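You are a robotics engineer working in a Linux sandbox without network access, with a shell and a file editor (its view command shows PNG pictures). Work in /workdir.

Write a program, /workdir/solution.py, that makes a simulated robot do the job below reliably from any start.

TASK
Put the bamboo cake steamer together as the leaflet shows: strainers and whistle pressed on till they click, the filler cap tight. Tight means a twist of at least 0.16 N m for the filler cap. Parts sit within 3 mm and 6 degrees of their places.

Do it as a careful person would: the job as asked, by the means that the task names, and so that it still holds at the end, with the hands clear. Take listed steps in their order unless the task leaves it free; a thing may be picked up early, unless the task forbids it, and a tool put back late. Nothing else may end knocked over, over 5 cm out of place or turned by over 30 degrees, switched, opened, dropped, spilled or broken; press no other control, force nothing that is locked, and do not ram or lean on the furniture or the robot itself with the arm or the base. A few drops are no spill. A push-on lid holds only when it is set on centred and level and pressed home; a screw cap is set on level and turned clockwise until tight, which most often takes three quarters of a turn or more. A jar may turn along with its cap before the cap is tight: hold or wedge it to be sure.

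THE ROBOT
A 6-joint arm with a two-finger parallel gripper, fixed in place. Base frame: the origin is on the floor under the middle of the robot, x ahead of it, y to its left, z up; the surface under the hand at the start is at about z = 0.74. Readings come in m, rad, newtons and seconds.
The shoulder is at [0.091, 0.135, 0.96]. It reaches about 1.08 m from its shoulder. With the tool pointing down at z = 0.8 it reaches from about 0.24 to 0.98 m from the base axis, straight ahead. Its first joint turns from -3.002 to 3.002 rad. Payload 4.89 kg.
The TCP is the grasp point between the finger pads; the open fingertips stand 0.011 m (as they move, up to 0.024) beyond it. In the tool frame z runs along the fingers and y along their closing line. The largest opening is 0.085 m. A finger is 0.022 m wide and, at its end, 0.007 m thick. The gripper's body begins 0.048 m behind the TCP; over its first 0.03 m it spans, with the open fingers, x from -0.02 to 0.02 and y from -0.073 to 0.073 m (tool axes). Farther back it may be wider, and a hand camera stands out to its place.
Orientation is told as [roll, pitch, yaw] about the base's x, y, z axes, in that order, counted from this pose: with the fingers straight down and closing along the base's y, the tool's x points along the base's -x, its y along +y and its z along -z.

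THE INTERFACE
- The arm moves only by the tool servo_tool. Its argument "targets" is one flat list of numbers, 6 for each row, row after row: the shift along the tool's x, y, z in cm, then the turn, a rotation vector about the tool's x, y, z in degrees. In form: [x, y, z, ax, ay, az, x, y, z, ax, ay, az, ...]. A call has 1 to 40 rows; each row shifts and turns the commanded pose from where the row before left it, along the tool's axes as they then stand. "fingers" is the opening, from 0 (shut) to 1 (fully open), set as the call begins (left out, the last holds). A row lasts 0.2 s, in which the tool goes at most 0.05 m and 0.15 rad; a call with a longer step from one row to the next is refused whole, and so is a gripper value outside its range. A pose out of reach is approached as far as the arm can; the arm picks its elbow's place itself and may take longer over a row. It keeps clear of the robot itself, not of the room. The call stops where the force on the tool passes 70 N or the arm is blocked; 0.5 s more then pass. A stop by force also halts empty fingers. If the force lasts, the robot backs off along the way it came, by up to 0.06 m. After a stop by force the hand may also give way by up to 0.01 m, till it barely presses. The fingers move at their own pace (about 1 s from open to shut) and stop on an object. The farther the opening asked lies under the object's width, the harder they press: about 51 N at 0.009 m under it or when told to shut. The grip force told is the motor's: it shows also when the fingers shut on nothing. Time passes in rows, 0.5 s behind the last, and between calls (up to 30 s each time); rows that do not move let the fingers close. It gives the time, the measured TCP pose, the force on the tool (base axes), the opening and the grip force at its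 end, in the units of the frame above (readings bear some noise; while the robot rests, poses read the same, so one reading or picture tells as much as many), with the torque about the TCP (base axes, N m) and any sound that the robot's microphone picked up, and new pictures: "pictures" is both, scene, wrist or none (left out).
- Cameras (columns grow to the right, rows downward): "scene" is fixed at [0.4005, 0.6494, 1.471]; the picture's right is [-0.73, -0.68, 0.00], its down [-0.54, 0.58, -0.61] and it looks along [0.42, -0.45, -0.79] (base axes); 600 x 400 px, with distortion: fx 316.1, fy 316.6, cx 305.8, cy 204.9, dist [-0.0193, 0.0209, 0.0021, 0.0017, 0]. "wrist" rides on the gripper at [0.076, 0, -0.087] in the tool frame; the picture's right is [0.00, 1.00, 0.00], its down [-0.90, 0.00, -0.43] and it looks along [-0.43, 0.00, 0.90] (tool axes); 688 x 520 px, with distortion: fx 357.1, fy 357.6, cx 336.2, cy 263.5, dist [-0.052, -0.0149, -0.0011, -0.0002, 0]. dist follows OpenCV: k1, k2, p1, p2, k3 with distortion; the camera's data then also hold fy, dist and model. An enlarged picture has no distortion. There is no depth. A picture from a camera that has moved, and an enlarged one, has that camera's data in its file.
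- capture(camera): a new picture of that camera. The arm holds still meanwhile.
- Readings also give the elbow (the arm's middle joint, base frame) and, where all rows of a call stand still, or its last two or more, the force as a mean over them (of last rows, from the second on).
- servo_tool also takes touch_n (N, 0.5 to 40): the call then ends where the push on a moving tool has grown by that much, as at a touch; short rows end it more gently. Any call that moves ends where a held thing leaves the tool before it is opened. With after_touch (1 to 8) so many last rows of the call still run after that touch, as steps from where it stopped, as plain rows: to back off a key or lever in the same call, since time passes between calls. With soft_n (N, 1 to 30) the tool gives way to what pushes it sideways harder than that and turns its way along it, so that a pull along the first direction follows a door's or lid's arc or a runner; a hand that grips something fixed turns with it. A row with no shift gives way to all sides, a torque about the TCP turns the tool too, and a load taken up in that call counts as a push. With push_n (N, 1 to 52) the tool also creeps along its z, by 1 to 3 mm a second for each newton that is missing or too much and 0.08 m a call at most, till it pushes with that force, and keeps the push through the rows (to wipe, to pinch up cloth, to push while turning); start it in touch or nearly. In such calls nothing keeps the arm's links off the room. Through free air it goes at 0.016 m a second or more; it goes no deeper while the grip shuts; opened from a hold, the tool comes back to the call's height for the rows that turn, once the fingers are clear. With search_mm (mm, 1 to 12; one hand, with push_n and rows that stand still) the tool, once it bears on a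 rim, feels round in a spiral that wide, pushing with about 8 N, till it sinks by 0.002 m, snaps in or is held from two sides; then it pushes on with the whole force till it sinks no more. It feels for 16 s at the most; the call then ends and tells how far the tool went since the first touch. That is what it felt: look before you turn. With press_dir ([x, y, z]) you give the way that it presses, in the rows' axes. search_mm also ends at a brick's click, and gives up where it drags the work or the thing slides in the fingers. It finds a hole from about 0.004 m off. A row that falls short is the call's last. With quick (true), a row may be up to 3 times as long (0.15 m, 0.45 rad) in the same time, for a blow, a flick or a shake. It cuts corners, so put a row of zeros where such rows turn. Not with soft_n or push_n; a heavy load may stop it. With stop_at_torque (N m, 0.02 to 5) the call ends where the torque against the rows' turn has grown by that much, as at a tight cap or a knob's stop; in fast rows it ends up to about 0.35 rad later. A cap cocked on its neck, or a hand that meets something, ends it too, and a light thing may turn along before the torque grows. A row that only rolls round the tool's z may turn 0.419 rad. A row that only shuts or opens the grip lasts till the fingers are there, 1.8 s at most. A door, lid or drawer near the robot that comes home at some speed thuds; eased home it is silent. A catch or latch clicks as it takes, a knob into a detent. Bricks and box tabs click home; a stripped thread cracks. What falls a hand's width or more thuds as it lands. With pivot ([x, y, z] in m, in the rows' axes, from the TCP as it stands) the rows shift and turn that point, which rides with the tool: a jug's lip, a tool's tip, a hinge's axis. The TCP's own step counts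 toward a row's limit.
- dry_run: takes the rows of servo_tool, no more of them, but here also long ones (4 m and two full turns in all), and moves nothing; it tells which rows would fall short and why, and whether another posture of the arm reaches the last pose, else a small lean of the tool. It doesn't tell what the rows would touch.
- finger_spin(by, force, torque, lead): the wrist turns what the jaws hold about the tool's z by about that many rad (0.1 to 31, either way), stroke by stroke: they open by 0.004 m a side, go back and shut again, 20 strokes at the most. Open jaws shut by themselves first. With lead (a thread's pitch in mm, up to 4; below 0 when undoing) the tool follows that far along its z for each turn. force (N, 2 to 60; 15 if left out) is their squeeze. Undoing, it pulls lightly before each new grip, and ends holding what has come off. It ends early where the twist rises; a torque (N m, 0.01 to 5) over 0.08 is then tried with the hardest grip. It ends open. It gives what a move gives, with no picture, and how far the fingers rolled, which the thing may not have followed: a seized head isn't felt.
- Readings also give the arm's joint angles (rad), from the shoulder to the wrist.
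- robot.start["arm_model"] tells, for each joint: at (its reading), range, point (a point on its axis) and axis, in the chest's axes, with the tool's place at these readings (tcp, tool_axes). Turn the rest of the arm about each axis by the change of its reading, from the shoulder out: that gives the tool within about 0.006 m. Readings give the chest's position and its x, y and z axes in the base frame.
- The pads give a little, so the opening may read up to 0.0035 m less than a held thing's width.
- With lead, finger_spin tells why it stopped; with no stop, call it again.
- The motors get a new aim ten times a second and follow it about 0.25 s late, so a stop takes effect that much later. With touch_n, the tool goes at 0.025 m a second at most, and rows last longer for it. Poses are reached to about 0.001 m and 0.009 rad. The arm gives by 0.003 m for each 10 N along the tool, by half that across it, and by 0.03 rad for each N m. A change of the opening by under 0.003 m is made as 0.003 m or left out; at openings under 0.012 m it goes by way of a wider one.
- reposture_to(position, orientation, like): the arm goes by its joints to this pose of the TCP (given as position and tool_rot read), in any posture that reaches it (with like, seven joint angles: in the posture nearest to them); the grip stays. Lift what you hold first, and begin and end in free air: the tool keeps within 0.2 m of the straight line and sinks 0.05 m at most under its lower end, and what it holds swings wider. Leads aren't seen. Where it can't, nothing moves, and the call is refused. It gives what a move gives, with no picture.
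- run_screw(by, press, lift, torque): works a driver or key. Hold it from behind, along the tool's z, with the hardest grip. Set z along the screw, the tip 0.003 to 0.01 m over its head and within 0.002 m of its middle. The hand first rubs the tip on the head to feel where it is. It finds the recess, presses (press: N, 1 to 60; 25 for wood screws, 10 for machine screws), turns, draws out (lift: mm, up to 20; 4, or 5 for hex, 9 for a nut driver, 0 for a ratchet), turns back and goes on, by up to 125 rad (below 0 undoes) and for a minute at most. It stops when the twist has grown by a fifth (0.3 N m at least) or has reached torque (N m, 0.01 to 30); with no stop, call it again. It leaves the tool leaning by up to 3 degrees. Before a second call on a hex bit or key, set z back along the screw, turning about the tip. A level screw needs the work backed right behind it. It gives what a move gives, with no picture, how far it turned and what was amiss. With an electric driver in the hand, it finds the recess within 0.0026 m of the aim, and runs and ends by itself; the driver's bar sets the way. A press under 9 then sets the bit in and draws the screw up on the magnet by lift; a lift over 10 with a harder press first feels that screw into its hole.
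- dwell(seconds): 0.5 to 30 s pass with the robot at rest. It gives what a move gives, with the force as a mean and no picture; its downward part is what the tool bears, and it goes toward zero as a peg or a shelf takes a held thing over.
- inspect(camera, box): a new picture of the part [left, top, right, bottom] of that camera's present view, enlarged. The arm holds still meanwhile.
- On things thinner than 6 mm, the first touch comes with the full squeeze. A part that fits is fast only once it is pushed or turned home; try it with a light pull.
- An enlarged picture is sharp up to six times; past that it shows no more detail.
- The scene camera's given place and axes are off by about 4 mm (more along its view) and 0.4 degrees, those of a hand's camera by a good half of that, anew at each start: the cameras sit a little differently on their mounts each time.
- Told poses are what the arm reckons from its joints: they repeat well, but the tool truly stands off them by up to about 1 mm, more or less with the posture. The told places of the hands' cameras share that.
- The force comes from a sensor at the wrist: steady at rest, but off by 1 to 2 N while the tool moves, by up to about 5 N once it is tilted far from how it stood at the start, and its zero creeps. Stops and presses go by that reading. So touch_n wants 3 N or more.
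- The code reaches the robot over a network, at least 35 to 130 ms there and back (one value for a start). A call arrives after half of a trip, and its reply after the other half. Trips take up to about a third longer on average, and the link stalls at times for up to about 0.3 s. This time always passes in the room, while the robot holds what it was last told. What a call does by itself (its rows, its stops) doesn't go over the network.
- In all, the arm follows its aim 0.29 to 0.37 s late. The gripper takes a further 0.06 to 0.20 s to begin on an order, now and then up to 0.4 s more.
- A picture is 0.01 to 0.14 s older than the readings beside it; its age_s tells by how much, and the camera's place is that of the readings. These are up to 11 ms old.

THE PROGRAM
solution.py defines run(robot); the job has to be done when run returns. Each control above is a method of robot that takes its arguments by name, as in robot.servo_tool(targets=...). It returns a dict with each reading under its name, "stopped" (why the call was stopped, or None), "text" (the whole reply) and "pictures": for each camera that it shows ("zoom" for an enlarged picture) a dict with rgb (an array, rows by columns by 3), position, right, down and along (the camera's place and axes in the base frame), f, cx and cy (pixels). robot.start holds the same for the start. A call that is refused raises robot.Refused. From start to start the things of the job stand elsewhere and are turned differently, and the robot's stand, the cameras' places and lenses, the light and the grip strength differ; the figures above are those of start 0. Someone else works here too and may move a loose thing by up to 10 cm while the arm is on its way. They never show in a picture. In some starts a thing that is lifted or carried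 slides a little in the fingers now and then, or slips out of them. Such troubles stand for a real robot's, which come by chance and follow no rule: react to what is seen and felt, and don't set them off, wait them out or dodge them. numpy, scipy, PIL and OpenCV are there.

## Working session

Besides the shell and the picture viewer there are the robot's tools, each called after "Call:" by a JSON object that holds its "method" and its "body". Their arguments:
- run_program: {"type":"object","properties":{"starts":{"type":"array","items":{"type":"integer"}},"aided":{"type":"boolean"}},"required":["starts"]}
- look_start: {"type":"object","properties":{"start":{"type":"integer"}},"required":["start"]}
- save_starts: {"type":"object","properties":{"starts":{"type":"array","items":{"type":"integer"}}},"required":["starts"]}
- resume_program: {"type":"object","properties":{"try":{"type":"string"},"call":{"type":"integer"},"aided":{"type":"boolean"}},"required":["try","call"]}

Start 0 reads:
t: 0.0
position: [0.5633, 0.0228, 1.0327]
tool_rot: [0.0, 0.002, -0.002]
contact_force: [0.0, 0.0, 0.0]
moment: [0.0, 0.0, 0.0]
finger_gap: 0.0853
gripper_force: 0.1
joint angles: [-0.223, 0.024, 0.0, 1.831, 1.854, 1.571, -0.222]
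elbow: [0.071, 0.005, 1.3851]
chest position: [0.0002, -0.0002, 0.9599]
chest axes: [[1.0, 0.0, 0.0], [0.0, 1.0, 0.0], [0.0, 0.0, 1.0]]
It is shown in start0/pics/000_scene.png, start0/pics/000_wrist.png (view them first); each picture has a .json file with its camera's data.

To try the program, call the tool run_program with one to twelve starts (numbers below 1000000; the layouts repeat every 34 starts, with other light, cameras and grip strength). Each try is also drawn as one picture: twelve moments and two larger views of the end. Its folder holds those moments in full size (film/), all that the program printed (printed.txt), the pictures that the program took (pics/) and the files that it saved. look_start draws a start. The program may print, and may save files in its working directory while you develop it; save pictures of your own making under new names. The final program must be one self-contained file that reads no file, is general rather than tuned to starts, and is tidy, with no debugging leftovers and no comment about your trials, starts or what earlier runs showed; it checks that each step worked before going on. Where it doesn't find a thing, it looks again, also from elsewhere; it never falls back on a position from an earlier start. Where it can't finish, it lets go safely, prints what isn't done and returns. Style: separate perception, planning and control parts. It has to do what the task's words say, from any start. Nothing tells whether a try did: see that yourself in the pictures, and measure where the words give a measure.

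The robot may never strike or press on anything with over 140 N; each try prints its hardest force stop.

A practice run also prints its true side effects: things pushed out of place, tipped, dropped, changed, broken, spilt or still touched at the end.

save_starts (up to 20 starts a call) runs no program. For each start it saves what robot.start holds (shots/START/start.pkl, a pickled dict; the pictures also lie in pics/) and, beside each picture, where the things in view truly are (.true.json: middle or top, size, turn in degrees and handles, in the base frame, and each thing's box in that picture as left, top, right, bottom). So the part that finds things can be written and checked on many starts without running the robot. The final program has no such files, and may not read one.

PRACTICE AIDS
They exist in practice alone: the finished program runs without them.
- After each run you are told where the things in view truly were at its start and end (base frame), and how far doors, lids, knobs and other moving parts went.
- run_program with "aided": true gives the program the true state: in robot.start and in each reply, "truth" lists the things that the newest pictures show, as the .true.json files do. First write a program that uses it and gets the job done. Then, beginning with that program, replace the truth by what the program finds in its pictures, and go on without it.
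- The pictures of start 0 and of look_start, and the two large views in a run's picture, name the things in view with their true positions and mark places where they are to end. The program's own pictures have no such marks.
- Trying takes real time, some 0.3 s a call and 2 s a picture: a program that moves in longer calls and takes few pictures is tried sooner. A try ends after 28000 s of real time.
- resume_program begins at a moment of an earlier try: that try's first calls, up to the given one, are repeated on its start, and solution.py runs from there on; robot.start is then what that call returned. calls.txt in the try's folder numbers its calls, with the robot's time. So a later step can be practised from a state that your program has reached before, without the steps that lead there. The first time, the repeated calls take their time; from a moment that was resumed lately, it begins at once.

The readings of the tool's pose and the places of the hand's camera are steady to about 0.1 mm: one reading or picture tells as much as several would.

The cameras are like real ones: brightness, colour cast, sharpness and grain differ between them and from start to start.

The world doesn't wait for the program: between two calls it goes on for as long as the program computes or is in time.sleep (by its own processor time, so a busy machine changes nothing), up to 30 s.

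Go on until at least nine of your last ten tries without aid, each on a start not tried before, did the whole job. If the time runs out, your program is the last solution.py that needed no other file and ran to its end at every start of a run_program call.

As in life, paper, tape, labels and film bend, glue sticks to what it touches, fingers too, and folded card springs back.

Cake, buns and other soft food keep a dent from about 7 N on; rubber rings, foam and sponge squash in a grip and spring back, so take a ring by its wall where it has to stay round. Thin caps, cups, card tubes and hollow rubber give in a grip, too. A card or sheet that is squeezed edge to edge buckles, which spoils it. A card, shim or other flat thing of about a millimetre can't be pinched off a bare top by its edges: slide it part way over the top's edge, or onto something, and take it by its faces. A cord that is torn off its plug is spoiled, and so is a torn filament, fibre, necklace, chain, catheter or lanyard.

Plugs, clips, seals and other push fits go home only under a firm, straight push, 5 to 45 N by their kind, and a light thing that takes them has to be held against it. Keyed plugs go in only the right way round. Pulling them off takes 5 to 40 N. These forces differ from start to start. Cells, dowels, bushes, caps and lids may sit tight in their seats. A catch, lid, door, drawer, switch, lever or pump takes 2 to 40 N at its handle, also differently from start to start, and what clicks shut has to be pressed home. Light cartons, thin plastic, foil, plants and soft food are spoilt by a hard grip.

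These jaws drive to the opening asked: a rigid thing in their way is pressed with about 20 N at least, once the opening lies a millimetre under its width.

```bash
cd /workdir; ls -laR . | head -50; cat start0/pics/*.json
```

```text
.:
total 16
drwxr-xr-x  4 agent agent 4096 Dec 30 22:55 .
drwxr-xr-x 22 root  root  4096 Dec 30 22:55 ..
drwxr-xr-x  2 agent agent 4096 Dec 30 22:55 pics
drwxr-xr-x  3 agent agent 4096 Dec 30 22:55 start0

./pics:
total 8
drwxr-xr-x 2 agent agent 4096 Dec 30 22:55 .
drwxr-xr-x 4 agent agent 4096 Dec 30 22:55 ..

./start0:
total 12
drwxr-xr-x 3 agent agent 4096 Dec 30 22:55 .
drwxr-xr-x 4 agent agent 4096 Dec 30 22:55 ..
drwxr-xr-x 2 agent agent 4096 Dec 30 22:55 pics

./start0/pics:
total 712
drwxr-xr-x 2 agent agent   4096 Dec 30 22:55 .
drwxr-xr-x 3 agent agent   4096 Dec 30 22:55 ..
-rw-r--r-- 1 agent agent    275 Jan  1  1970 000_scene.json
-rw-r--r-- 1 agent agent 334623 Jan  1  1970 000_scene.png
-rw-r--r-- 1 agent agent    272 Jan  1  1970 000_wrist.json
-rw-r--r-- 1 agent agent 375405 Jan  1  1970 000_wrist.png
{"position": [0.4005, 0.6494, 1.471], "right": [-0.7341, -0.6791, 0.0], "down": [-0.5355, 0.5788, -0.615], "along": [0.4177, -0.4515, -0.7885], "f": 316.1, "cx": 305.8, "cy": 204.9, "fy": 316.6, "dist": [-0.0193, 0.0209, 0.0021, 0.0017, 0], "model": "radial", "age_s": 0.087}{"position": [0.4878, 0.0234, 1.12], "right": [0.0014, 1.0, 0.0019], "down": [0.9033, -0.0021, 0.4291], "along": [0.4291, 0.001, -0.9033], "f": 357.1, "cx": 336.2, "cy": 263.5, "fy": 357.6, "dist": [-0.052, -0.0149, -0.0011, -0.0002, 0], "model": "radial", "age_s": 0.046}
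```

View /workdir/start0/pics/000_scene.png

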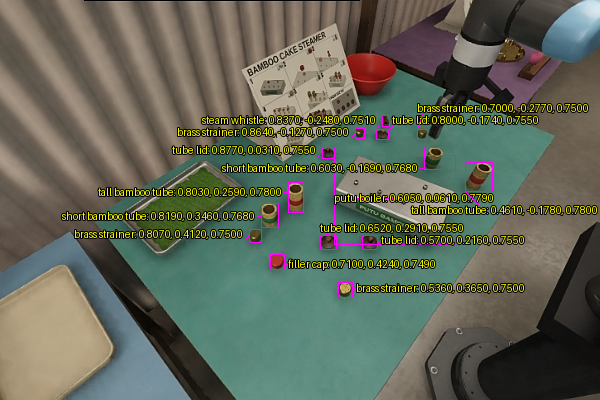

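View /workdir/start0/pics/000_wrist.png

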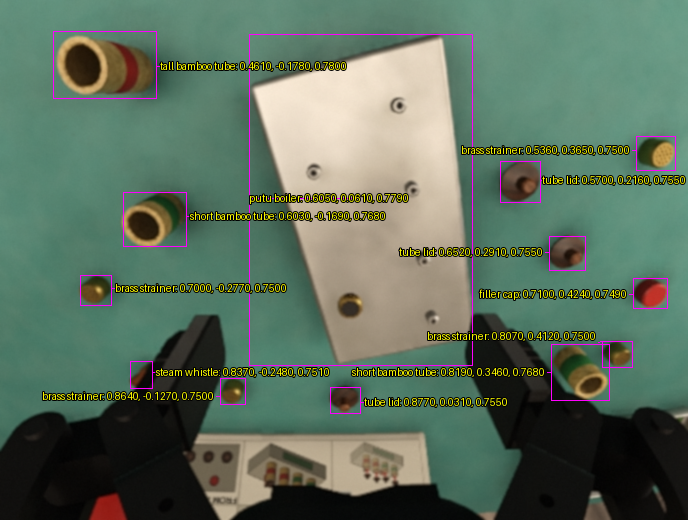

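Call:
{"method": "save_starts", "body": {"starts": [0,1,2,3,4,5,6,7,8,9,10,11,12,13,14,15,16,17,18,19]}}

```text
shots/0: start.pkl, pics/000_scene.true.json, pics/000_wrist.true.json
shots/1: start.pkl, pics/000_scene.true.json, pics/000_wrist.true.json
shots/2: start.pkl, pics/000_scene.true.json, pics/000_wrist.true.json
shots/3: start.pkl, pics/000_scene.true.json, pics/000_wrist.true.json
shots/4: start.pkl, pics/000_scene.true.json, pics/000_wrist.true.json
shots/5: start.pkl, pics/000_scene.true.json, pics/000_wrist.true.json
shots/6: start.pkl, pics/000_scene.true.json, pics/000_wrist.true.json
shots/7: start.pkl, pics/000_scene.true.json, pics/000_wrist.true.json
shots/8: start.pkl, pics/000_scene.true.json, pics/000_wrist.true.json
shots/9: start.pkl, pics/000_scene.true.json, pics/000_wrist.true.json
shots/10: start.pkl, pics/000_scene.true.json, pics/000_wrist.true.json
shots/11: start.pkl, pics/000_scene.true.json, pics/000_wrist.true.json
shots/12: start.pkl, pics/000_scene.true.json, pics/000_wrist.true.json
shots/13: start.pkl, pics/000_scene.true.json, pics/000_wrist.true.json
shots/14: start.pkl, pics/000_scene.true.json, pics/000_wrist.true.json
shots/15: start.pkl, pics/000_scene.true.json, pics/000_wrist.true.json
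shots/16: start.pkl, pics/000_scene.true.json, pics/000_wrist.true.json
shots/17: start.pkl, pics/000_scene.true.json, pics/000_wrist.true.json
shots/18: start.pkl, pics/000_scene.true.json, pics/000_wrist.true.json
shots/19: start.pkl, pics/000_scene.true.json, pics/000_wrist.true.json
```

```bash
cd /workdir; ls -R shots | head -30; cat shots/0/pics/*scene*.true.json; nproc; free -g; python3 -c "import cv2,scipy,numpy;print(cv2.__version__,scipy.__version__,numpy.__version__)"; pip list 2>/dev/null
```

```text
shots:
0
1
10
11
12
13
14
15
16
17
18
19
2
3
4
5
6
7
8
9

shots/0:
pics
start.pkl

shots/0/pics:
000_scene.json
000_scene.png
000_scene.true.json
{"time_s": 0.0, "things": [{"name": "putu boiler", "centre": [0.605, 0.061, 0.779], "size": [0.3, 0.16, 0.078], "yaw": -166.0, "tilt": 0, "foot_top_z": [0.74, 0.818], "box": [334, 155, 455, 244]}, {"name": "short bamboo tube", "centre": [0.819, 0.346, 0.768], "size": [0.042, 0.042, 0.056], "yaw": -166.0, "tilt": 0, "foot_top_z": [0.74, 0.796], "box": [261, 203, 278, 227]}, {"name": "tube lid", "centre": [0.652, 0.291, 0.755], "size": [0.042, 0.042, 0.031], "yaw": -103.0, "tilt": 0, "foot_top_z": [0.74, 0.771], "box": [320, 235, 336, 249]}, {"name": "short bamboo tube", "centre": [0.603, -0.169, 0.768], "size": [0.042, 0.042, 0.056], "yaw": 17.0, "tilt": 0, "foot_top_z": [0.74, 0.796], "box": [424, 147, 443, 169]}, {"name": "tube lid", "centre": [0.57, 0.216, 0.755], "size": [0.042, 0.042, 0.031], "yaw": 90.0, "tilt": 0, "foot_top_z": [0.74, 0.771], "box": [362, 235, 377, 249]}, {"name": "tall bamboo tube", "centre": [0.803, 0.259, 0.78], "size": [0.042, 0.042, 0.08], "yaw": 165.0, "tilt": 0, "foot_top_z": [0.74, 0.82], "box": [288, 182, 303, 212]}, {"name": "tube lid", "centre": [0.877, 0.031, 0.755], "size": [0.042,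 0.042, 0.031], "yaw": -38.0, "tilt": 0, "foot_top_z": [0.74, 0.771], "box": [322, 147, 334, 158]}, {"name": "tall bamboo tube", "centre": [0.461, -0.178, 0.78], "size": [0.042, 0.042, 0.08], "yaw": -5.0, "tilt": 0, "foot_top_z": [0.74, 0.82], "box": [465, 162, 492, 191]}, {"name": "tube lid", "centre": [0.8, -0.174, 0.755], "size": [0.042, 0.042, 0.031], "yaw": 180.0, "tilt": 0, "foot_top_z": [0.74, 0.771], "box": [376, 129, 388, 139]}, {"name": "brass strainer", "centre": [0.807, 0.412, 0.75], "size": [0.03, 0.03, 0.021], "yaw": -60.0, "tilt": 0, "foot_top_z": [0.74, 0.761], "box": [249, 229, 261, 242]}, {"name": "brass strainer", "centre": [0.7, -0.277, 0.75], "size": [0.03, 0.03, 0.021], "yaw": 93.0, "tilt": 0, "foot_top_z": [0.74, 0.761], "box": [417, 129, 427, 139]}, {"name": "brass strainer", "centre": [0.536, 0.365, 0.75], "size": [0.03, 0.03, 0.021], "yaw": 162.0, "tilt": 0, "foot_top_z": [0.74, 0.761], "box": [338, 282, 352, 297]}, {"name": "brass strainer", "centre": [0.864, -0.127, 0.75], "size": [0.03, 0.03, 0.021], "yaw": 158.0, "tilt": 0, "foot_top_z": [0.74, 0.761], "box": [355, 128, 364, 138]}, {"name": "filler cap", "centre": [0.71, 0.424, 0.749], "size": [0.034, 0.034, 0.019], "yaw": 12.0, "tilt": 0, "foot_top_z": [0.74, 0.759], "box": [270, 254, 284, 269]}, {"name": "steam whistle", "centre": [0.837, -0.248, 0.751], "size": [0.024, 0.024, 0.046], "yaw": -53.0, "tilt": 97, "foot_top_z": [0.736, 0.766], "box": [382, 115, 389, 126]}]}2
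               total        used        free      shared  buff/cache   available
Mem:               3           0           3           0           0           3
Swap:              0           0           0
4.12.0 1.16.1 2.3.5
```

Call:
{"method": "save_starts", "body": {"starts": [20,21,22,23,24,25,26,27,28,29,30,31,32,33]}}

```text
shots/20: start.pkl, pics/000_scene.true.json, pics/000_wrist.true.json
shots/21: start.pkl, pics/000_scene.true.json, pics/000_wrist.true.json
shots/22: start.pkl, pics/000_scene.true.json, pics/000_wrist.true.json
shots/23: start.pkl, pics/000_scene.true.json, pics/000_wrist.true.json
shots/24: start.pkl, pics/000_scene.true.json, pics/000_wrist.true.json
shots/25: start.pkl, pics/000_scene.true.json, pics/000_wrist.true.json
shots/26: start.pkl, pics/000_scene.true.json, pics/000_wrist.true.json
shots/27: start.pkl, pics/000_scene.true.json, pics/000_wrist.true.json
shots/28: start.pkl, pics/000_scene.true.json, pics/000_wrist.true.json
shots/29: start.pkl, pics/000_scene.true.json, pics/000_wrist.true.json
shots/30: start.pkl, pics/000_scene.true.json, pics/000_wrist.true.json
shots/31: start.pkl, pics/000_scene.true.json, pics/000_wrist.true.json
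shots/32: start.pkl, pics/000_scene.true.json, pics/000_wrist.true.json
shots/33: start.pkl, pics/000_scene.true.json, pics/000_wrist.true.json
```

```bash
cd /workdir; python3 -c "
import pickle,json
s=pickle.load(open('shots/0/start.pkl','rb'))
for k,v in s.items():
    if k!='pictures': print(k,v)
for k,v in s['pictures'].items():
    print(k,{a:(b if a!='rgb' else b.shape) for a,b in v.items()})
"; ls shots/0/pics; cat shots/0/pics/*wrist.true.json | head -c 1500
```

```text
stopped None
text t: 0.0
position: [0.5633, 0.0228, 1.0327]
tool_rot: [0.0, 0.002, -0.002]
contact_force: [0.0, 0.0, 0.0]
moment: [0.0, 0.0, 0.0]
finger_gap: 0.0853
gripper_force: 0.1
joint angles: [-0.223, 0.024, 0.0, 1.831, 1.854, 1.571, -0.222]
elbow: [0.071, 0.005, 1.3851]
chest position: [0.0002, -0.0002, 0.9599]
chest axes: [[1.0, 0.0, 0.0], [0.0, 1.0, 0.0], [0.0, 0.0, 1.0]]
t 0.0
position [0.5633, 0.0228, 1.0327]
tool_rot [0.0, 0.002, -0.002]
contact_force [0.0, 0.0, 0.0]
moment [0.0, 0.0, 0.0]
finger_gap 0.0853
gripper_force 0.1
joint angles [-0.223, 0.024, 0.0, 1.831, 1.854, 1.571, -0.222]
elbow [0.071, 0.005, 1.3851]
chest position [0.0002, -0.0002, 0.9599]
chest axes [[1.0, 0.0, 0.0], [0.0, 1.0, 0.0], [0.0, 0.0, 1.0]]
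arm_model {'at': [-0.22375, 0.02356, 0.0, 1.83172, 1.85302, 1.57132, -0.22253], 'range': [[-2.96706, 2.96706], [-1.65806, 1.95477], [0.0, 0.0], [0.03491, 2.86234], [-1.15192, 4.76475], [-2.96706, 2.96706], [-3.05433, 3.05433]], 'point': [[0.06, 0.0, 0.0], [0.0906, 0.1346, 0.0], [0.0906, 0.1346, 0.0], [0.0713, 0.0046, 0.4249], [0.4382, -0.0789, 0.3149], [0.4664, 0.045, 0.3149], [0.5636, 0.0228, 0.2146]], 'axis': [[0.0, 0.0, 1.0], [0.2218, 0.9751, 0.0], [0.0, 0.0, 0.0], [0.2218, 0.9751, 0.0], [-0.2218, -0.9751, 0.0], [-0.9751, 0.2218, 0.0023], [-0.0023, 0.0001, -1.0]], 'slides': [False, False, False, False, False, False, False], 'tcp': [0.5633, 0.0228, 0.0726], 'tool_axes': [[-1.0, 0.0012, 0.0023], [0.0012, 1.0, 0.0001], [-0.0023, 0.0001, -1.0]]}
scene {'position': array([0.4005, 0.6494, 1.471 ]), 'right': array([-0.7341, -0.6791,  0.    ]), 'down': array([-0.5355,  0.5788, -0.615 ]), 'along': array([ 0.4177, -0.4515, -0.7885]), 'f': 316.1, 'cx': 305.8, 'cy': 204.9, 'fy': 316.6, 'dist': array([-0.0193,  0.0209,  0.0021,  0.0017,  0.    ]), 'model': 'radial', 'age_s': 0.087, 'rgb': (400, 600, 3)}
wrist {'position': array([0.4878, 0.0234, 1.12  ]), 'right': array([0.0014, 1.    , 0.0019]), 'down': array([ 0.9033, -0.0021,  0.4291]), 'along': array([ 0.4291,  0.001 , -0.9033]), 'f': 357.1, 'cx': 336.2, 'cy': 263.5, 'fy': 357.6, 'dist': array([-0.052 , -0.0149, -0.0011, -0.0002,  0.    ]), 'model': 'radial', 'age_s': 0.046, 'rgb': (520, 688, 3)}
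000_scene.json
000_scene.png
000_scene.true.json
000_wrist.json
000_wrist.png
000_wrist.true.json
{"time_s": 0.0, "things": [{"name": "putu boiler", "centre": [0.605, 0.061, 0.779], "size": [0.3, 0.16, 0.078], "yaw": -166.0, "tilt": 0, "foot_top_z": [0.74, 0.818], "box": [249, 34, 472, 365]}, {"name": "short bamboo tube", "centre": [0.819, 0.346, 0.768], "size": [0.042, 0.042, 0.056], "yaw": -166.0, "tilt": 0, "foot_top_z": [0.74, 0.796], "box": [551, 344, 609, 400]}, {"name": "tube lid", "centre": [0.652, 0.291, 0.755], "size": [0.042, 0.042, 0.031], "yaw": -103.0, "tilt": 0, "foot_top_z": [0.74, 0.771], "box": [549, 236, 585, 270]}, {"name": "short bamboo tube", "centre": [0.603, -0.169, 0.768], "size": [0.042, 0.042, 0.056], "yaw": 17.0, "tilt": 0, "foot_top_z": [0.74, 0.796], "box": [123, 192, 186, 246]}, {"name": "tube lid", "centre": [0.57, 0.216, 0.755], "size": [0.042, 0.042, 0.031], "yaw": 90.0, "tilt": 0, "foot_top_z": [0.74, 0.771], "box": [500, 161, 540, 202]}, {"name": "tall bamboo tube", "centre": [0.803, 0.259, 0.78], "size": [0.042, 0.042, 0.08], "yaw": 165.0, "tilt": 0, "foot_top_z": [0.74, 0.82]}, {"name": "tube lid", "centre": [0.877, 0.031, 0.755], "size": [0.042, 0.042, 0.031], "yaw": -38.0, "tilt": 0, "foot_top_z": [0.74, 0.771], "box": [330, 387, 360, 413]}, {"name": "tall bamboo tube", "centre": [0.461, -0.178, 0.78], "size": [0.042, 0.042, 0.08], "yaw": -5.0, "tilt": 0, "foot_top_z": [0.74, 0.82], "box": [53, 31, 156, 98]}, {"name": "tube lid", "centre": [0.8, -0.174, 0.755], "size": [0.042, 0.042, 0.031], "yaw": 180.0, "tilt": 0, "foot_top_z": [0
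```

```bash
cd /workdir; mkdir -p work; cat > work/mont.py <<'E'
import pickle,cv2,numpy as np
def L(i): return pickle.load(open(f'shots/{i}/start.pkl','rb'))
for k in range(0,34,9):
    ims=[]
    for i in range(k,k+9):
        if i<34:
            im=L(i)['pictures']['scene']['rgb'][:,:,::-1].copy()
            cv2.putText(im,str(i),(5,25),0,0.9,(0,255,255),2)
        else: im=np.zeros((400,600,3),np.uint8)
        ims.append(im)
    cv2.imwrite(f'work/scene_m{k}.png',np.vstack([np.hstack(ims[j:j+3]) for j in range(0,9,3)]))
    ims=[]
    for i in range(k,k+9):
        if i<34:
            im=L(i)['pictures']['wrist']['rgb'][:,:,::-1].copy()
            im=cv2.resize(im,(688,520))
            cv2.putText(im,str(i),(5,25),0,0.9,(0,255,255),2)
        else: im=np.zeros((520,688,3),np.uint8)
        ims.append(im)
    cv2.imwrite(f'work/wrist_m{k}.png',np.vstack([np.hstack(ims[j:j+3]) for j in range(0,9,3)]))
E
python3 work/mont.py
```

```text
(no output)
```

View /workdir/work/scene_m0.png

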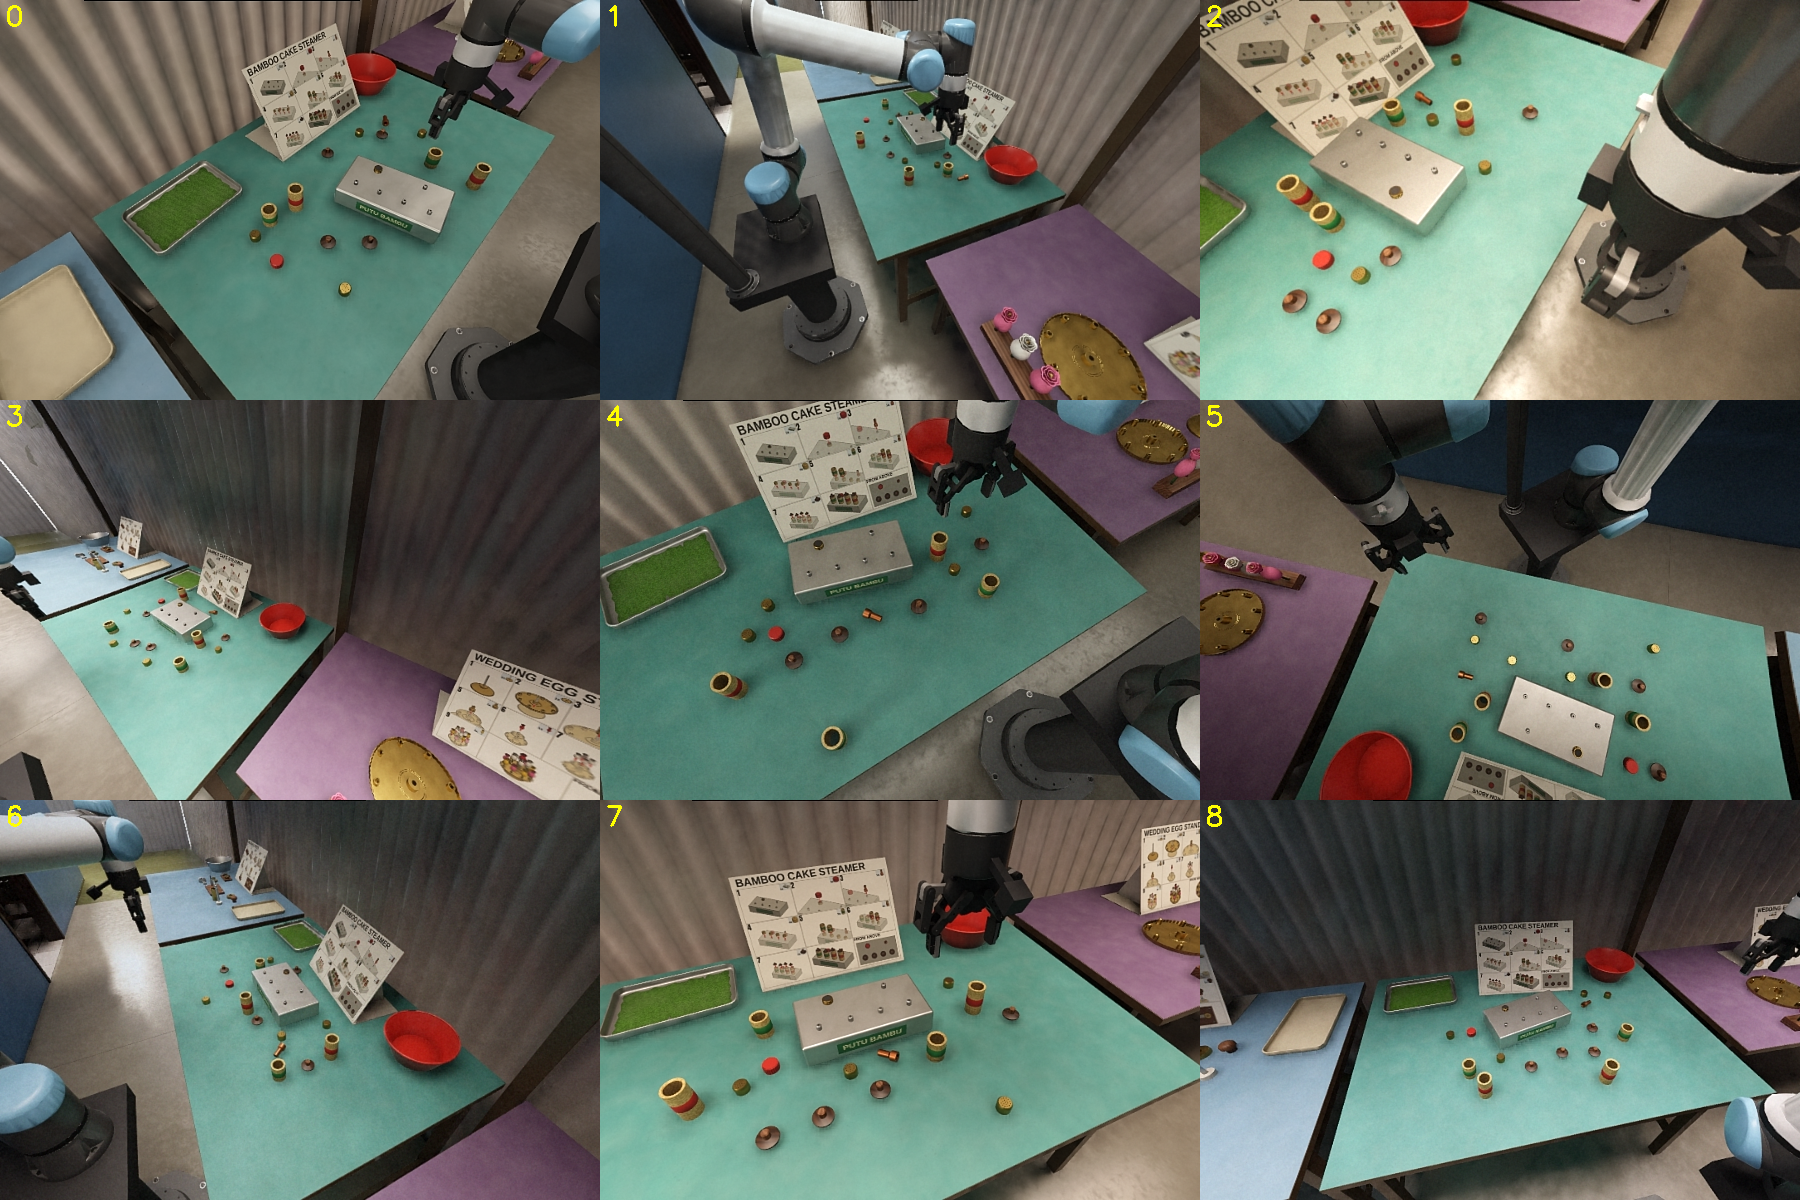

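View /workdir/work/wrist_m0.png

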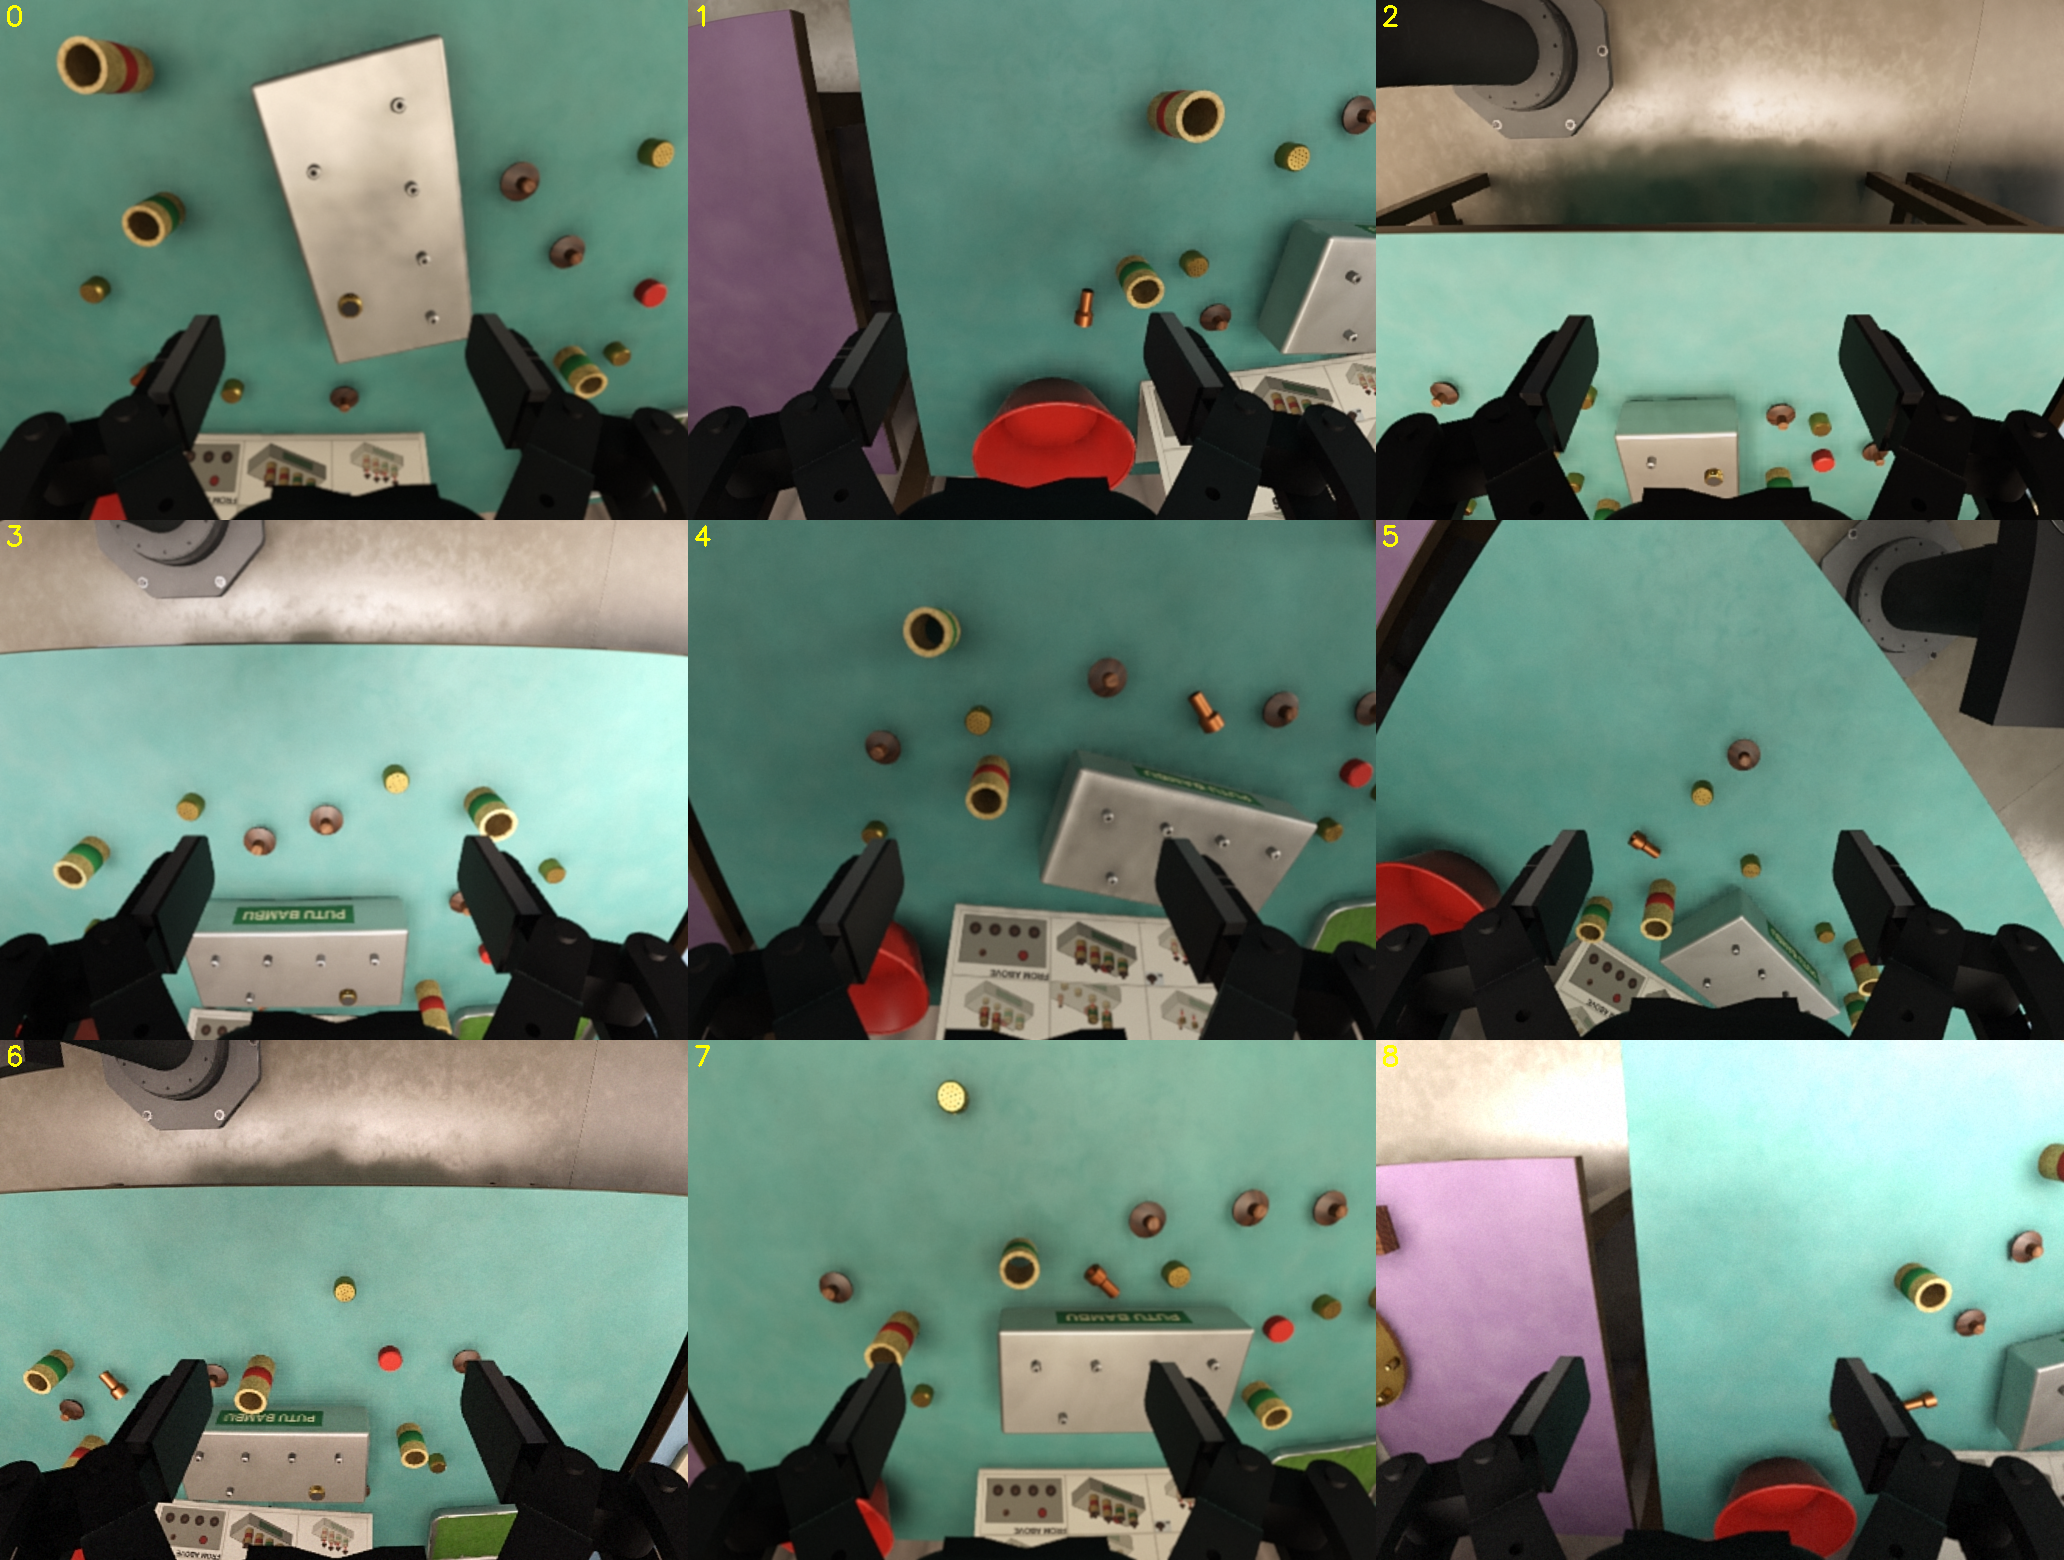

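```bash
cd /workdir; cat > work/tr.py <<'E'
import pickle,json,numpy as np
for i in range(34):
    s=pickle.load(open(f'shots/{i}/start.pkl','rb'))
    T={}
    for c in ('scene','wrist'):
        for t in json.load(open(f'shots/{i}/pics/000_{c}.true.json'))['things']:
            T[(t['name'],tuple(t['centre']))]=t
    T=list(T.values())
    b=[t for t in T if t['name']=='putu boiler'][0]
    w=[t for t in T if t['name']=='steam whistle']
    oth=[t for t in T if t['name']!='putu boiler']
    P=np.array([t['centre'] for t in oth])
    D=np.linalg.norm(P[:,None,:2]-P[None,:,:2],axis=2)+np.eye(len(P))
    print(i,len(T),'pos',np.round(s['position'],2),np.round(s['tool_rot'],2),'chest',s['chest position'],'B',b['centre'],b['yaw'],b['size'],'W',[(x['tilt'],x['yaw']) for x in w],'tilts',set(t['tilt'] for t in oth if t['name']!='steam whistle'),'x',P[:,0].min(),P[:,0].max(),'y',P[:,1].min(),P[:,1].max(),'mind %.3f'%D.min(), 'rmax %.2f'%np.hypot(P[:,0],P[:,1]).max(),'rmin %.2f'%np.hypot(P[:,0],P[:,1]).min())
E
python3 work/tr.py
```

```text
0 15 pos [0.56 0.02 1.03] [ 0.  0. -0.] chest [0.0002, -0.0002, 0.9599] B [0.605, 0.061, 0.779] -166.0 [0.3, 0.16, 0.078] W [(97, -53.0)] tilts {0} x 0.461 0.877 y -0.277 0.424 mind 0.067 rmax 0.91 rmin 0.49
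1 15 pos [ 0.61 -0.04  1.05] [0. 0. 0.] chest [-0.0, 0.0002, 0.9602] B [0.751, 0.431, 0.779] -92.0 [0.3, 0.16, 0.078] W [(97, 175.0)] tilts {0} x 0.434 0.813 y 0.038 0.841 mind 0.073 rmax 1.09 rmin 0.56
2 15 pos [0.19 0.5  1.02] [ 0.  0. -0.] chest [0.0002, 0.0001, 0.96] B [0.646, 0.46, 0.779] 3.0 [0.3, 0.16, 0.078] W [(97, 179.0)] tilts {0} x 0.49 0.788 y 0.042 0.757 mind 0.064 rmax 0.97 rmin 0.51
3 15 pos [0.35 0.41 1.04] [0. 0. 0.] chest [0.0, 0.0001, 0.96] B [0.716, 0.359, 0.779] -89.0 [0.3, 0.16, 0.078] W [(97, 110.0)] tilts {0} x 0.448 0.858 y 0.046 0.71 mind 0.077 rmax 1.02 rmin 0.54
4 15 pos [0.52 0.2  1.06] [-0. -0. -0.] chest [0.0, 0.0002, 0.9599] B [0.706, 0.383, 0.779] -104.0 [0.3, 0.16, 0.078] W [(97, -141.0)] tilts {0} x 0.333 0.71 y 0.002 0.751 mind 0.067 rmax 0.95 rmin 0.48
5 15 pos [ 0.13 -0.53  1.08] [ 0.  0. -0.] chest [-0.0001, 0.0, 0.9599] B [0.601, -0.459, 0.779] -142.0 [0.3, 0.16, 0.078] W [(97, 44.0)] tilts {0} x 0.218 0.865 y -0.711 -0.056 mind 0.075 rmax 0.91 rmin 0.53
6 15 pos [0.32 0.44 1.1 ] [ 0.  0. -0.] chest [0.0001, -0.0, 0.9599] B [0.713, 0.34, 0.779] -90.0 [0.3, 0.16, 0.078] W [(97, -146.0)] tilts {0} x 0.431 0.836 y -0.001 0.634 mind 0.064 rmax 0.98 rmin 0.56
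7 15 pos [0.56 0.27 1.07] [ 0.  0. -0.] chest [0.0001, 0.0, 0.96] B [0.763, 0.39, 0.779] -90.0 [0.3, 0.16, 0.078] W [(97, 45.0)] tilts {0} x 0.448 0.83 y 0.036 0.766 mind 0.069 rmax 1.04 rmin 0.49
8 15 pos [ 0.5  -0.17  1.07] [0. 0. 0.] chest [0.0001, 0.0, 0.96] B [0.734, 0.422, 0.779] -76.0 [0.3, 0.16, 0.078] W [(97, -64.0)] tilts {0} x 0.442 0.853 y 0.029 0.715 mind 0.066 rmax 1.02 rmin 0.50
9 15 pos [0.64 0.04 1.02] [0. 0. 0.] chest [0.0001, 0.0, 0.96] B [0.689, 0.303, 0.779] -87.0 [0.3, 0.16, 0.078] W [(97, 76.0)] tilts {0} x 0.457 0.839 y -0.093 0.67 mind 0.065 rmax 0.99 rmin 0.46
10 15 pos [0.58 0.28 1.1 ] [ 0.  0. -0.] chest [0.0001, -0.0002, 0.96] B [0.873, 0.299, 0.779] -105.0 [0.3, 0.16, 0.078] W [(97, 99.0)] tilts {0} x 0.575 1.008 y -0.011 0.608 mind 0.068 rmax 1.08 rmin 0.59
11 15 pos [0.22 0.51 1.05] [0. 0. 0.] chest [0.0001, 0.0, 0.9599] B [0.854, 0.267, 0.779] 103.0 [0.3, 0.16, 0.078] W [(97, -176.0)] tilts {0} x 0.49 0.883 y -0.018 0.606 mind 0.064 rmax 1.07 rmin 0.50
12 15 pos [0.41 0.17 1.06] [-0. -0.  0.] chest [-0.0002, -0.0002, 0.9602] B [0.703, 0.38, 0.779] -93.0 [0.3, 0.16, 0.078] W [(97, -48.0)] tilts {0} x 0.352 0.743 y 0.009 0.828 mind 0.070 rmax 1.08 rmin 0.45
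13 15 pos [ 0.61 -0.1   1.11] [0. 0. 0.] chest [0.0, 0.0, 0.9598] B [0.776, 0.439, 0.779] 96.0 [0.3, 0.16, 0.078] W [(97, -155.0)] tilts {0} x 0.431 0.841 y 0.1 0.787 mind 0.068 rmax 1.06 rmin 0.57
14 15 pos [0.43 0.28 1.01] [0. 0. 0.] chest [0.0, 0.0, 0.96] B [0.699, 0.384, 0.779] -98.0 [0.3, 0.16, 0.078] W [(97, 178.0)] tilts {0} x 0.399 0.854 y -0.095 0.695 mind 0.087 rmax 1.06 rmin 0.49
15 15 pos [0.42 0.32 1.03] [0. 0. 0.] chest [0.0002, -0.0001, 0.9601] B [0.807, 0.333, 0.779] -89.0 [0.3, 0.16, 0.078] W [(97, 143.0)] tilts {0} x 0.45 0.92 y 0.025 0.679 mind 0.083 rmax 1.02 rmin 0.50
16 15 pos [0.21 0.47 1.08] [-0.  0.  0.] chest [0.0, 0.0001, 0.9601] B [0.65, 0.325, 0.779] -86.0 [0.3, 0.16, 0.078] W [(97, 15.0)] tilts {0} x 0.39 0.791 y -0.066 0.647 mind 0.077 rmax 0.97 rmin 0.45
17 15 pos [ 0.64 -0.02  1.06] [ 0. -0.  0.] chest [-0.0, 0.0001, 0.9601] B [0.763, 0.29, 0.779] -90.0 [0.3, 0.16, 0.078] W [(97, -132.0)] tilts {0} x 0.521 0.903 y -0.118 0.629 mind 0.080 rmax 1.01 rmin 0.56
18 15 pos [0.56 0.24 1.1 ] [0. 0. 0.] chest [0.0001, 0.0, 0.96] B [0.659, 0.481, 0.779] -91.0 [0.3, 0.16, 0.078] W [(97, -33.0)] tilts {0} x 0.367 0.795 y 0.179 0.89 mind 0.084 rmax 1.08 rmin 0.51
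19 15 pos [0.55 0.09 1.02] [0. 0. 0.] chest [-0.0001, 0.0, 0.9601] B [0.658, 0.422, 0.779] 91.0 [0.3, 0.16, 0.078] W [(97, 66.0)] tilts {0} x 0.378 0.823 y 0.031 0.806 mind 0.062 rmax 1.01 rmin 0.47
20 15 pos [0.37 0.48 1.01] [0. 0. 0.] chest [-0.0001, 0.0001, 0.9598] B [0.661, 0.302, 0.779] -90.0 [0.3, 0.16, 0.078] W [(97, 145.0)] tilts {0} x 0.437 0.8 y -0.098 0.63 mind 0.063 rmax 0.87 rmin 0.49
21 15 pos [ 0.23 -0.6   1.08] [-0.  0.  0.] chest [0.0, 0.0, 0.9598] B [0.552, -0.512, 0.779] -132.0 [0.3, 0.16, 0.078] W [(97, 100.0)] tilts {0} x 0.215 0.803 y -0.809 -0.234 mind 0.077 rmax 0.91 rmin 0.51
22 15 pos [0.38 0.49 1.04] [0. 0. 0.] chest [0.0, -0.0001, 0.96] B [0.705, 0.326, 0.779] -90.0 [0.3, 0.16, 0.078] W [(97, 100.0)] tilts {0} x 0.415 0.889 y -0.053 0.668 mind 0.079 rmax 1.06 rmin 0.48
23 15 pos [0.26 0.51 1.09] [0. 0. 0.] chest [-0.0, -0.0, 0.96] B [0.758, 0.347, 0.779] -76.0 [0.3, 0.16, 0.078] W [(97, 60.0)] tilts {0} x 0.431 0.831 y -0.017 0.688 mind 0.078 rmax 1.03 rmin 0.45
24 15 pos [ 0.49 -0.29  1.11] [0. 0. 0.] chest [-0.0001, -0.0, 0.9601] B [0.839, -0.278, 0.779] -138.0 [0.3, 0.16, 0.078] W [(97, -164.0)] tilts {0} x 0.445 1.086 y -0.51 0.035 mind 0.069 rmax 1.09 rmin 0.60
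25 15 pos [0.54 0.23 1.03] [0. 0. 0.] chest [0.0001, 0.0001, 0.96] B [0.663, 0.39, 0.779] -90.0 [0.3, 0.16, 0.078] W [(97, 28.0)] tilts {0} x 0.393 0.841 y 0.101 0.738 mind 0.075 rmax 1.05 rmin 0.53
26 15 pos [ 0.46 -0.22  1.08] [-0.  0.  0.] chest [-0.0, -0.0, 0.96] B [0.658, -0.256, 0.779] -88.0 [0.3, 0.16, 0.078] W [(97, 33.0)] tilts {0} x 0.396 0.811 y -0.623 0.008 mind 0.051 rmax 0.93 rmin 0.43
27 15 pos [0.27 0.37 1.09] [0. 0. 0.] chest [-0.0001, -0.0001, 0.96] B [0.726, 0.359, 0.779] 82.0 [0.3, 0.16, 0.078] W [(97, -178.0)] tilts {0} x 0.442 0.874 y 0.036 0.703 mind 0.063 rmax 1.00 rmin 0.47
28 15 pos [0.35 0.47 1.06] [0. 0. 0.] chest [0.0, -0.0001, 0.9601] B [0.713, 0.29, 0.779] -90.0 [0.3, 0.16, 0.078] W [(97, -146.0)] tilts {0} x 0.456 0.842 y -0.077 0.659 mind 0.065 rmax 0.99 rmin 0.50
29 14 pos [0.37 0.43 1.1 ] [0. 0. 0.] chest [0.0001, -0.0001, 0.9602] B [0.658, 0.494, 0.779] -91.0 [0.3, 0.16, 0.078] W [(97, -85.0)] tilts {0} x 0.345 0.792 y 0.199 0.812 mind 0.076 rmax 0.99 rmin 0.49
30 15 pos [0.24 0.39 1.08] [0. 0. 0.] chest [-0.0002, 0.0001, 0.9601] B [0.712, 0.309, 0.779] -90.0 [0.3, 0.16, 0.078] W [(97, 5.0)] tilts {0} x 0.503 0.846 y -0.104 0.635 mind 0.067 rmax 1.01 rmin 0.57
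31 15 pos [ 0.6  -0.09  1.04] [0. 0. 0.] chest [0.0, 0.0, 0.9601] B [0.565, -0.433, 0.779] -135.0 [0.3, 0.16, 0.078] W [(97, 34.0)] tilts {0} x 0.263 0.852 y -0.655 -0.125 mind 0.065 rmax 0.91 rmin 0.47
32 15 pos [0.56 0.05 1.07] [-0.  0.  0.] chest [0.0, -0.0, 0.9599] B [0.663, 0.49, 0.779] -90.0 [0.3, 0.16, 0.078] W [(97, 103.0)] tilts {0} x 0.433 0.8 y 0.162 0.768 mind 0.069 rmax 1.07 rmin 0.52
33 15 pos [ 0.45 -0.04  1.02] [-0. -0.  0.] chest [0.0001, 0.0001, 0.96] B [0.729, 0.335, 0.779] 83.0 [0.3, 0.16, 0.078] W [(97, -168.0)] tilts {0} x 0.389 0.788 y -0.015 0.713 mind 0.073 rmax 0.98 rmin 0.50
```

```bash
cd /workdir; cat > solution.py <<'E'
import numpy as np
def run(robot):
    r=robot.inspect(camera='scene',box=[125,55,310,195]); print(r['text']); print({k:v for k,v in r['pictures']['zoom'].items() if k!='rgb'}, r['pictures']['zoom']['rgb'].shape)
    r=robot.inspect(camera='scene',box=[128,70,228,140])
    r=robot.inspect(camera='scene',box=[200,60,300,130])
    r=robot.inspect(camera='scene',box=[140,120,240,195])
    r=robot.inspect(camera='scene',box=[210,110,310,180])
    r=robot.servo_tool(targets=[0,0,-2,0,0,0],pictures='wrist'); print(r['text']); print(r.keys())
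    r=robot.servo_tool(targets=[0,0,0,0,0,0]); print(r['text'])
    r=robot.dry_run(targets=[-50,0,0,0,0,0]); print(r['text']); print(r.keys())
    r=robot.dry_run(targets=[0,0,0,0,60,0]); print(r['text']); print(r.keys())
E
```

```text
(no output)
```

Call:
{"method": "run_program", "body": {"starts": [7], "aided": true}}

```text
start 7: the program ran to its end; ended at 2 s after 9 calls; force stops 0; side effects: none; picture: runs/003_start7/film.png
truly, at the start (base frame, m): putu boiler middle [0.763, 0.39, 0.779], turned -90.0 degrees; short bamboo tube middle [0.83, 0.619, 0.768], turned -64.0 degrees; tube lid middle [0.554, 0.631, 0.755], turned -108.0 degrees; short bamboo tube middle [0.615, 0.267, 0.768], turned 8.0 degrees; tube lid middle [0.557, 0.531, 0.755], turned -164.0 degrees; tall bamboo tube middle [0.671, 0.766, 0.78], turned -178.0 degrees; tube lid middle [0.572, 0.412, 0.755], turned -122.0 degrees; tall bamboo tube middle [0.712, 0.112, 0.78], turned -99.0 degrees; tube lid middle [0.654, 0.036, 0.755], turned -146.0 degrees; brass strainer middle [0.683, 0.674, 0.75], turned -165.0 degrees; brass strainer middle [0.448, 0.201, 0.75], turned -12.0 degrees; brass strainer middle [0.637, 0.456, 0.75], turned -128.0 degrees; brass strainer middle [0.823, 0.124, 0.75], turned 15.0 degrees; filler cap middle [0.716, 0.613, 0.749], turned 129.0 degrees; steam whistle middle [0.648, 0.368, 0.751], turned 45.0 degrees
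truly, at the end (base frame, m): putu boiler middle [0.763, 0.39, 0.779], turned -90.0 degrees; short bamboo tube middle [0.83, 0.619, 0.768], turned -64.0 degrees; tube lid middle [0.554, 0.631, 0.755], turned -108.0 degrees; short bamboo tube middle [0.615, 0.267, 0.768], turned 8.0 degrees; tube lid middle [0.557, 0.531, 0.755], turned -164.0 degrees; tall bamboo tube middle [0.671, 0.766, 0.78], turned -178.0 degrees; tube lid middle [0.572, 0.412, 0.755], turned -122.0 degrees; tall bamboo tube middle [0.712, 0.112, 0.78], turned -99.0 degrees; tube lid middle [0.654, 0.036, 0.755], turned -146.0 degrees; brass strainer middle [0.683, 0.674, 0.75], turned -165.0 degrees; brass strainer middle [0.448, 0.201, 0.75], turned -12.0 degrees; brass strainer middle [0.637, 0.456, 0.75], turned -128.0 degrees; brass strainer middle [0.823, 0.124, 0.75], turned 15.0 degrees; filler cap middle [0.716, 0.613, 0.749], turned 129.0 degrees; steam whistle middle [0.648, 0.368, 0.751], turned 45.0 degrees
2.80 times; it has an f, cx and cy of its own
{'position': array([0.2208, 0.4996, 1.3111]), 'right': array([-0.3776, -0.926 ,  0.    ]), 'down': array([-0.6258,  0.2552, -0.7371]), 'along': array([ 0.6825, -0.2783, -0.6758]), 'f': 877.5, 'cx': 549.6, 'cy': 423.3, 'age_s': 0.075} (396, 600, 3)
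t: 1.2
position: [0.5622, 0.2719, 1.0852]
tool_rot: [0.0, 0.0, -0.002]
contact_force: [0.3, 0.2, -0.7]
moment: [-0.04, 0.09, 0.0]
finger_gap: 0.0851
gripper_force: 0.0
joint angles: [0.26, 0.157, 0.0, 1.548, 1.707, 1.571, 0.262]
elbow: [0.1218, 0.0239, 1.3799]
joints allow a turn about the tool's z of: [2.793, -3.316]
chest position: [0.0001, 0.0, 0.96]
chest axes: [[1.0, 0.0, 0.0], [0.0, 1.0, 0.0], [0.0, 0.0, 1.0]]
dict_keys(['stopped', 'text', 't', 'position', 'tool_rot', 'contact_force', 'moment', 'finger_gap', 'gripper_force', 'joint angles', 'elbow', "joints allow a turn about the tool's z of", 'chest position', 'chest axes', 'truth', 'pictures'])
t: 2.1
position: [0.5621, 0.2719, 1.085]
tool_rot: [0.0, 0.0, -0.002]
contact_force: [0.5, -0.2, -0.7]
mean force: [0.36, -0.03, -0.7]
moment: [0.01, 0.12, 0.0]
finger_gap: 0.0851
gripper_force: 0.0
joint angles: [0.26, 0.157, 0.0, 1.548, 1.705, 1.571, 0.262]
elbow: [0.1218, 0.0239, 1.3799]
joints allow a turn about the tool's z of: [2.793, -3.316]
chest position: [0.0001, 0.0, 0.96]
chest axes: [[1.0, 0.0, 0.0], [0.0, 1.0, 0.0], [0.0, 0.0, 1.0]]
would fall short: row 1 (row 1: joint 3 at its end (1 is at the shoulder); short by 0.205 m and 0.0 rad; no clear posture reaches the last pose from here)
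dict_keys(['stopped', 'text', 'would fall short', 'truth', 'pictures'])
every row is in reach
dict_keys(['stopped', 'text', 'every row is in reach', 'truth', 'pictures'])
```

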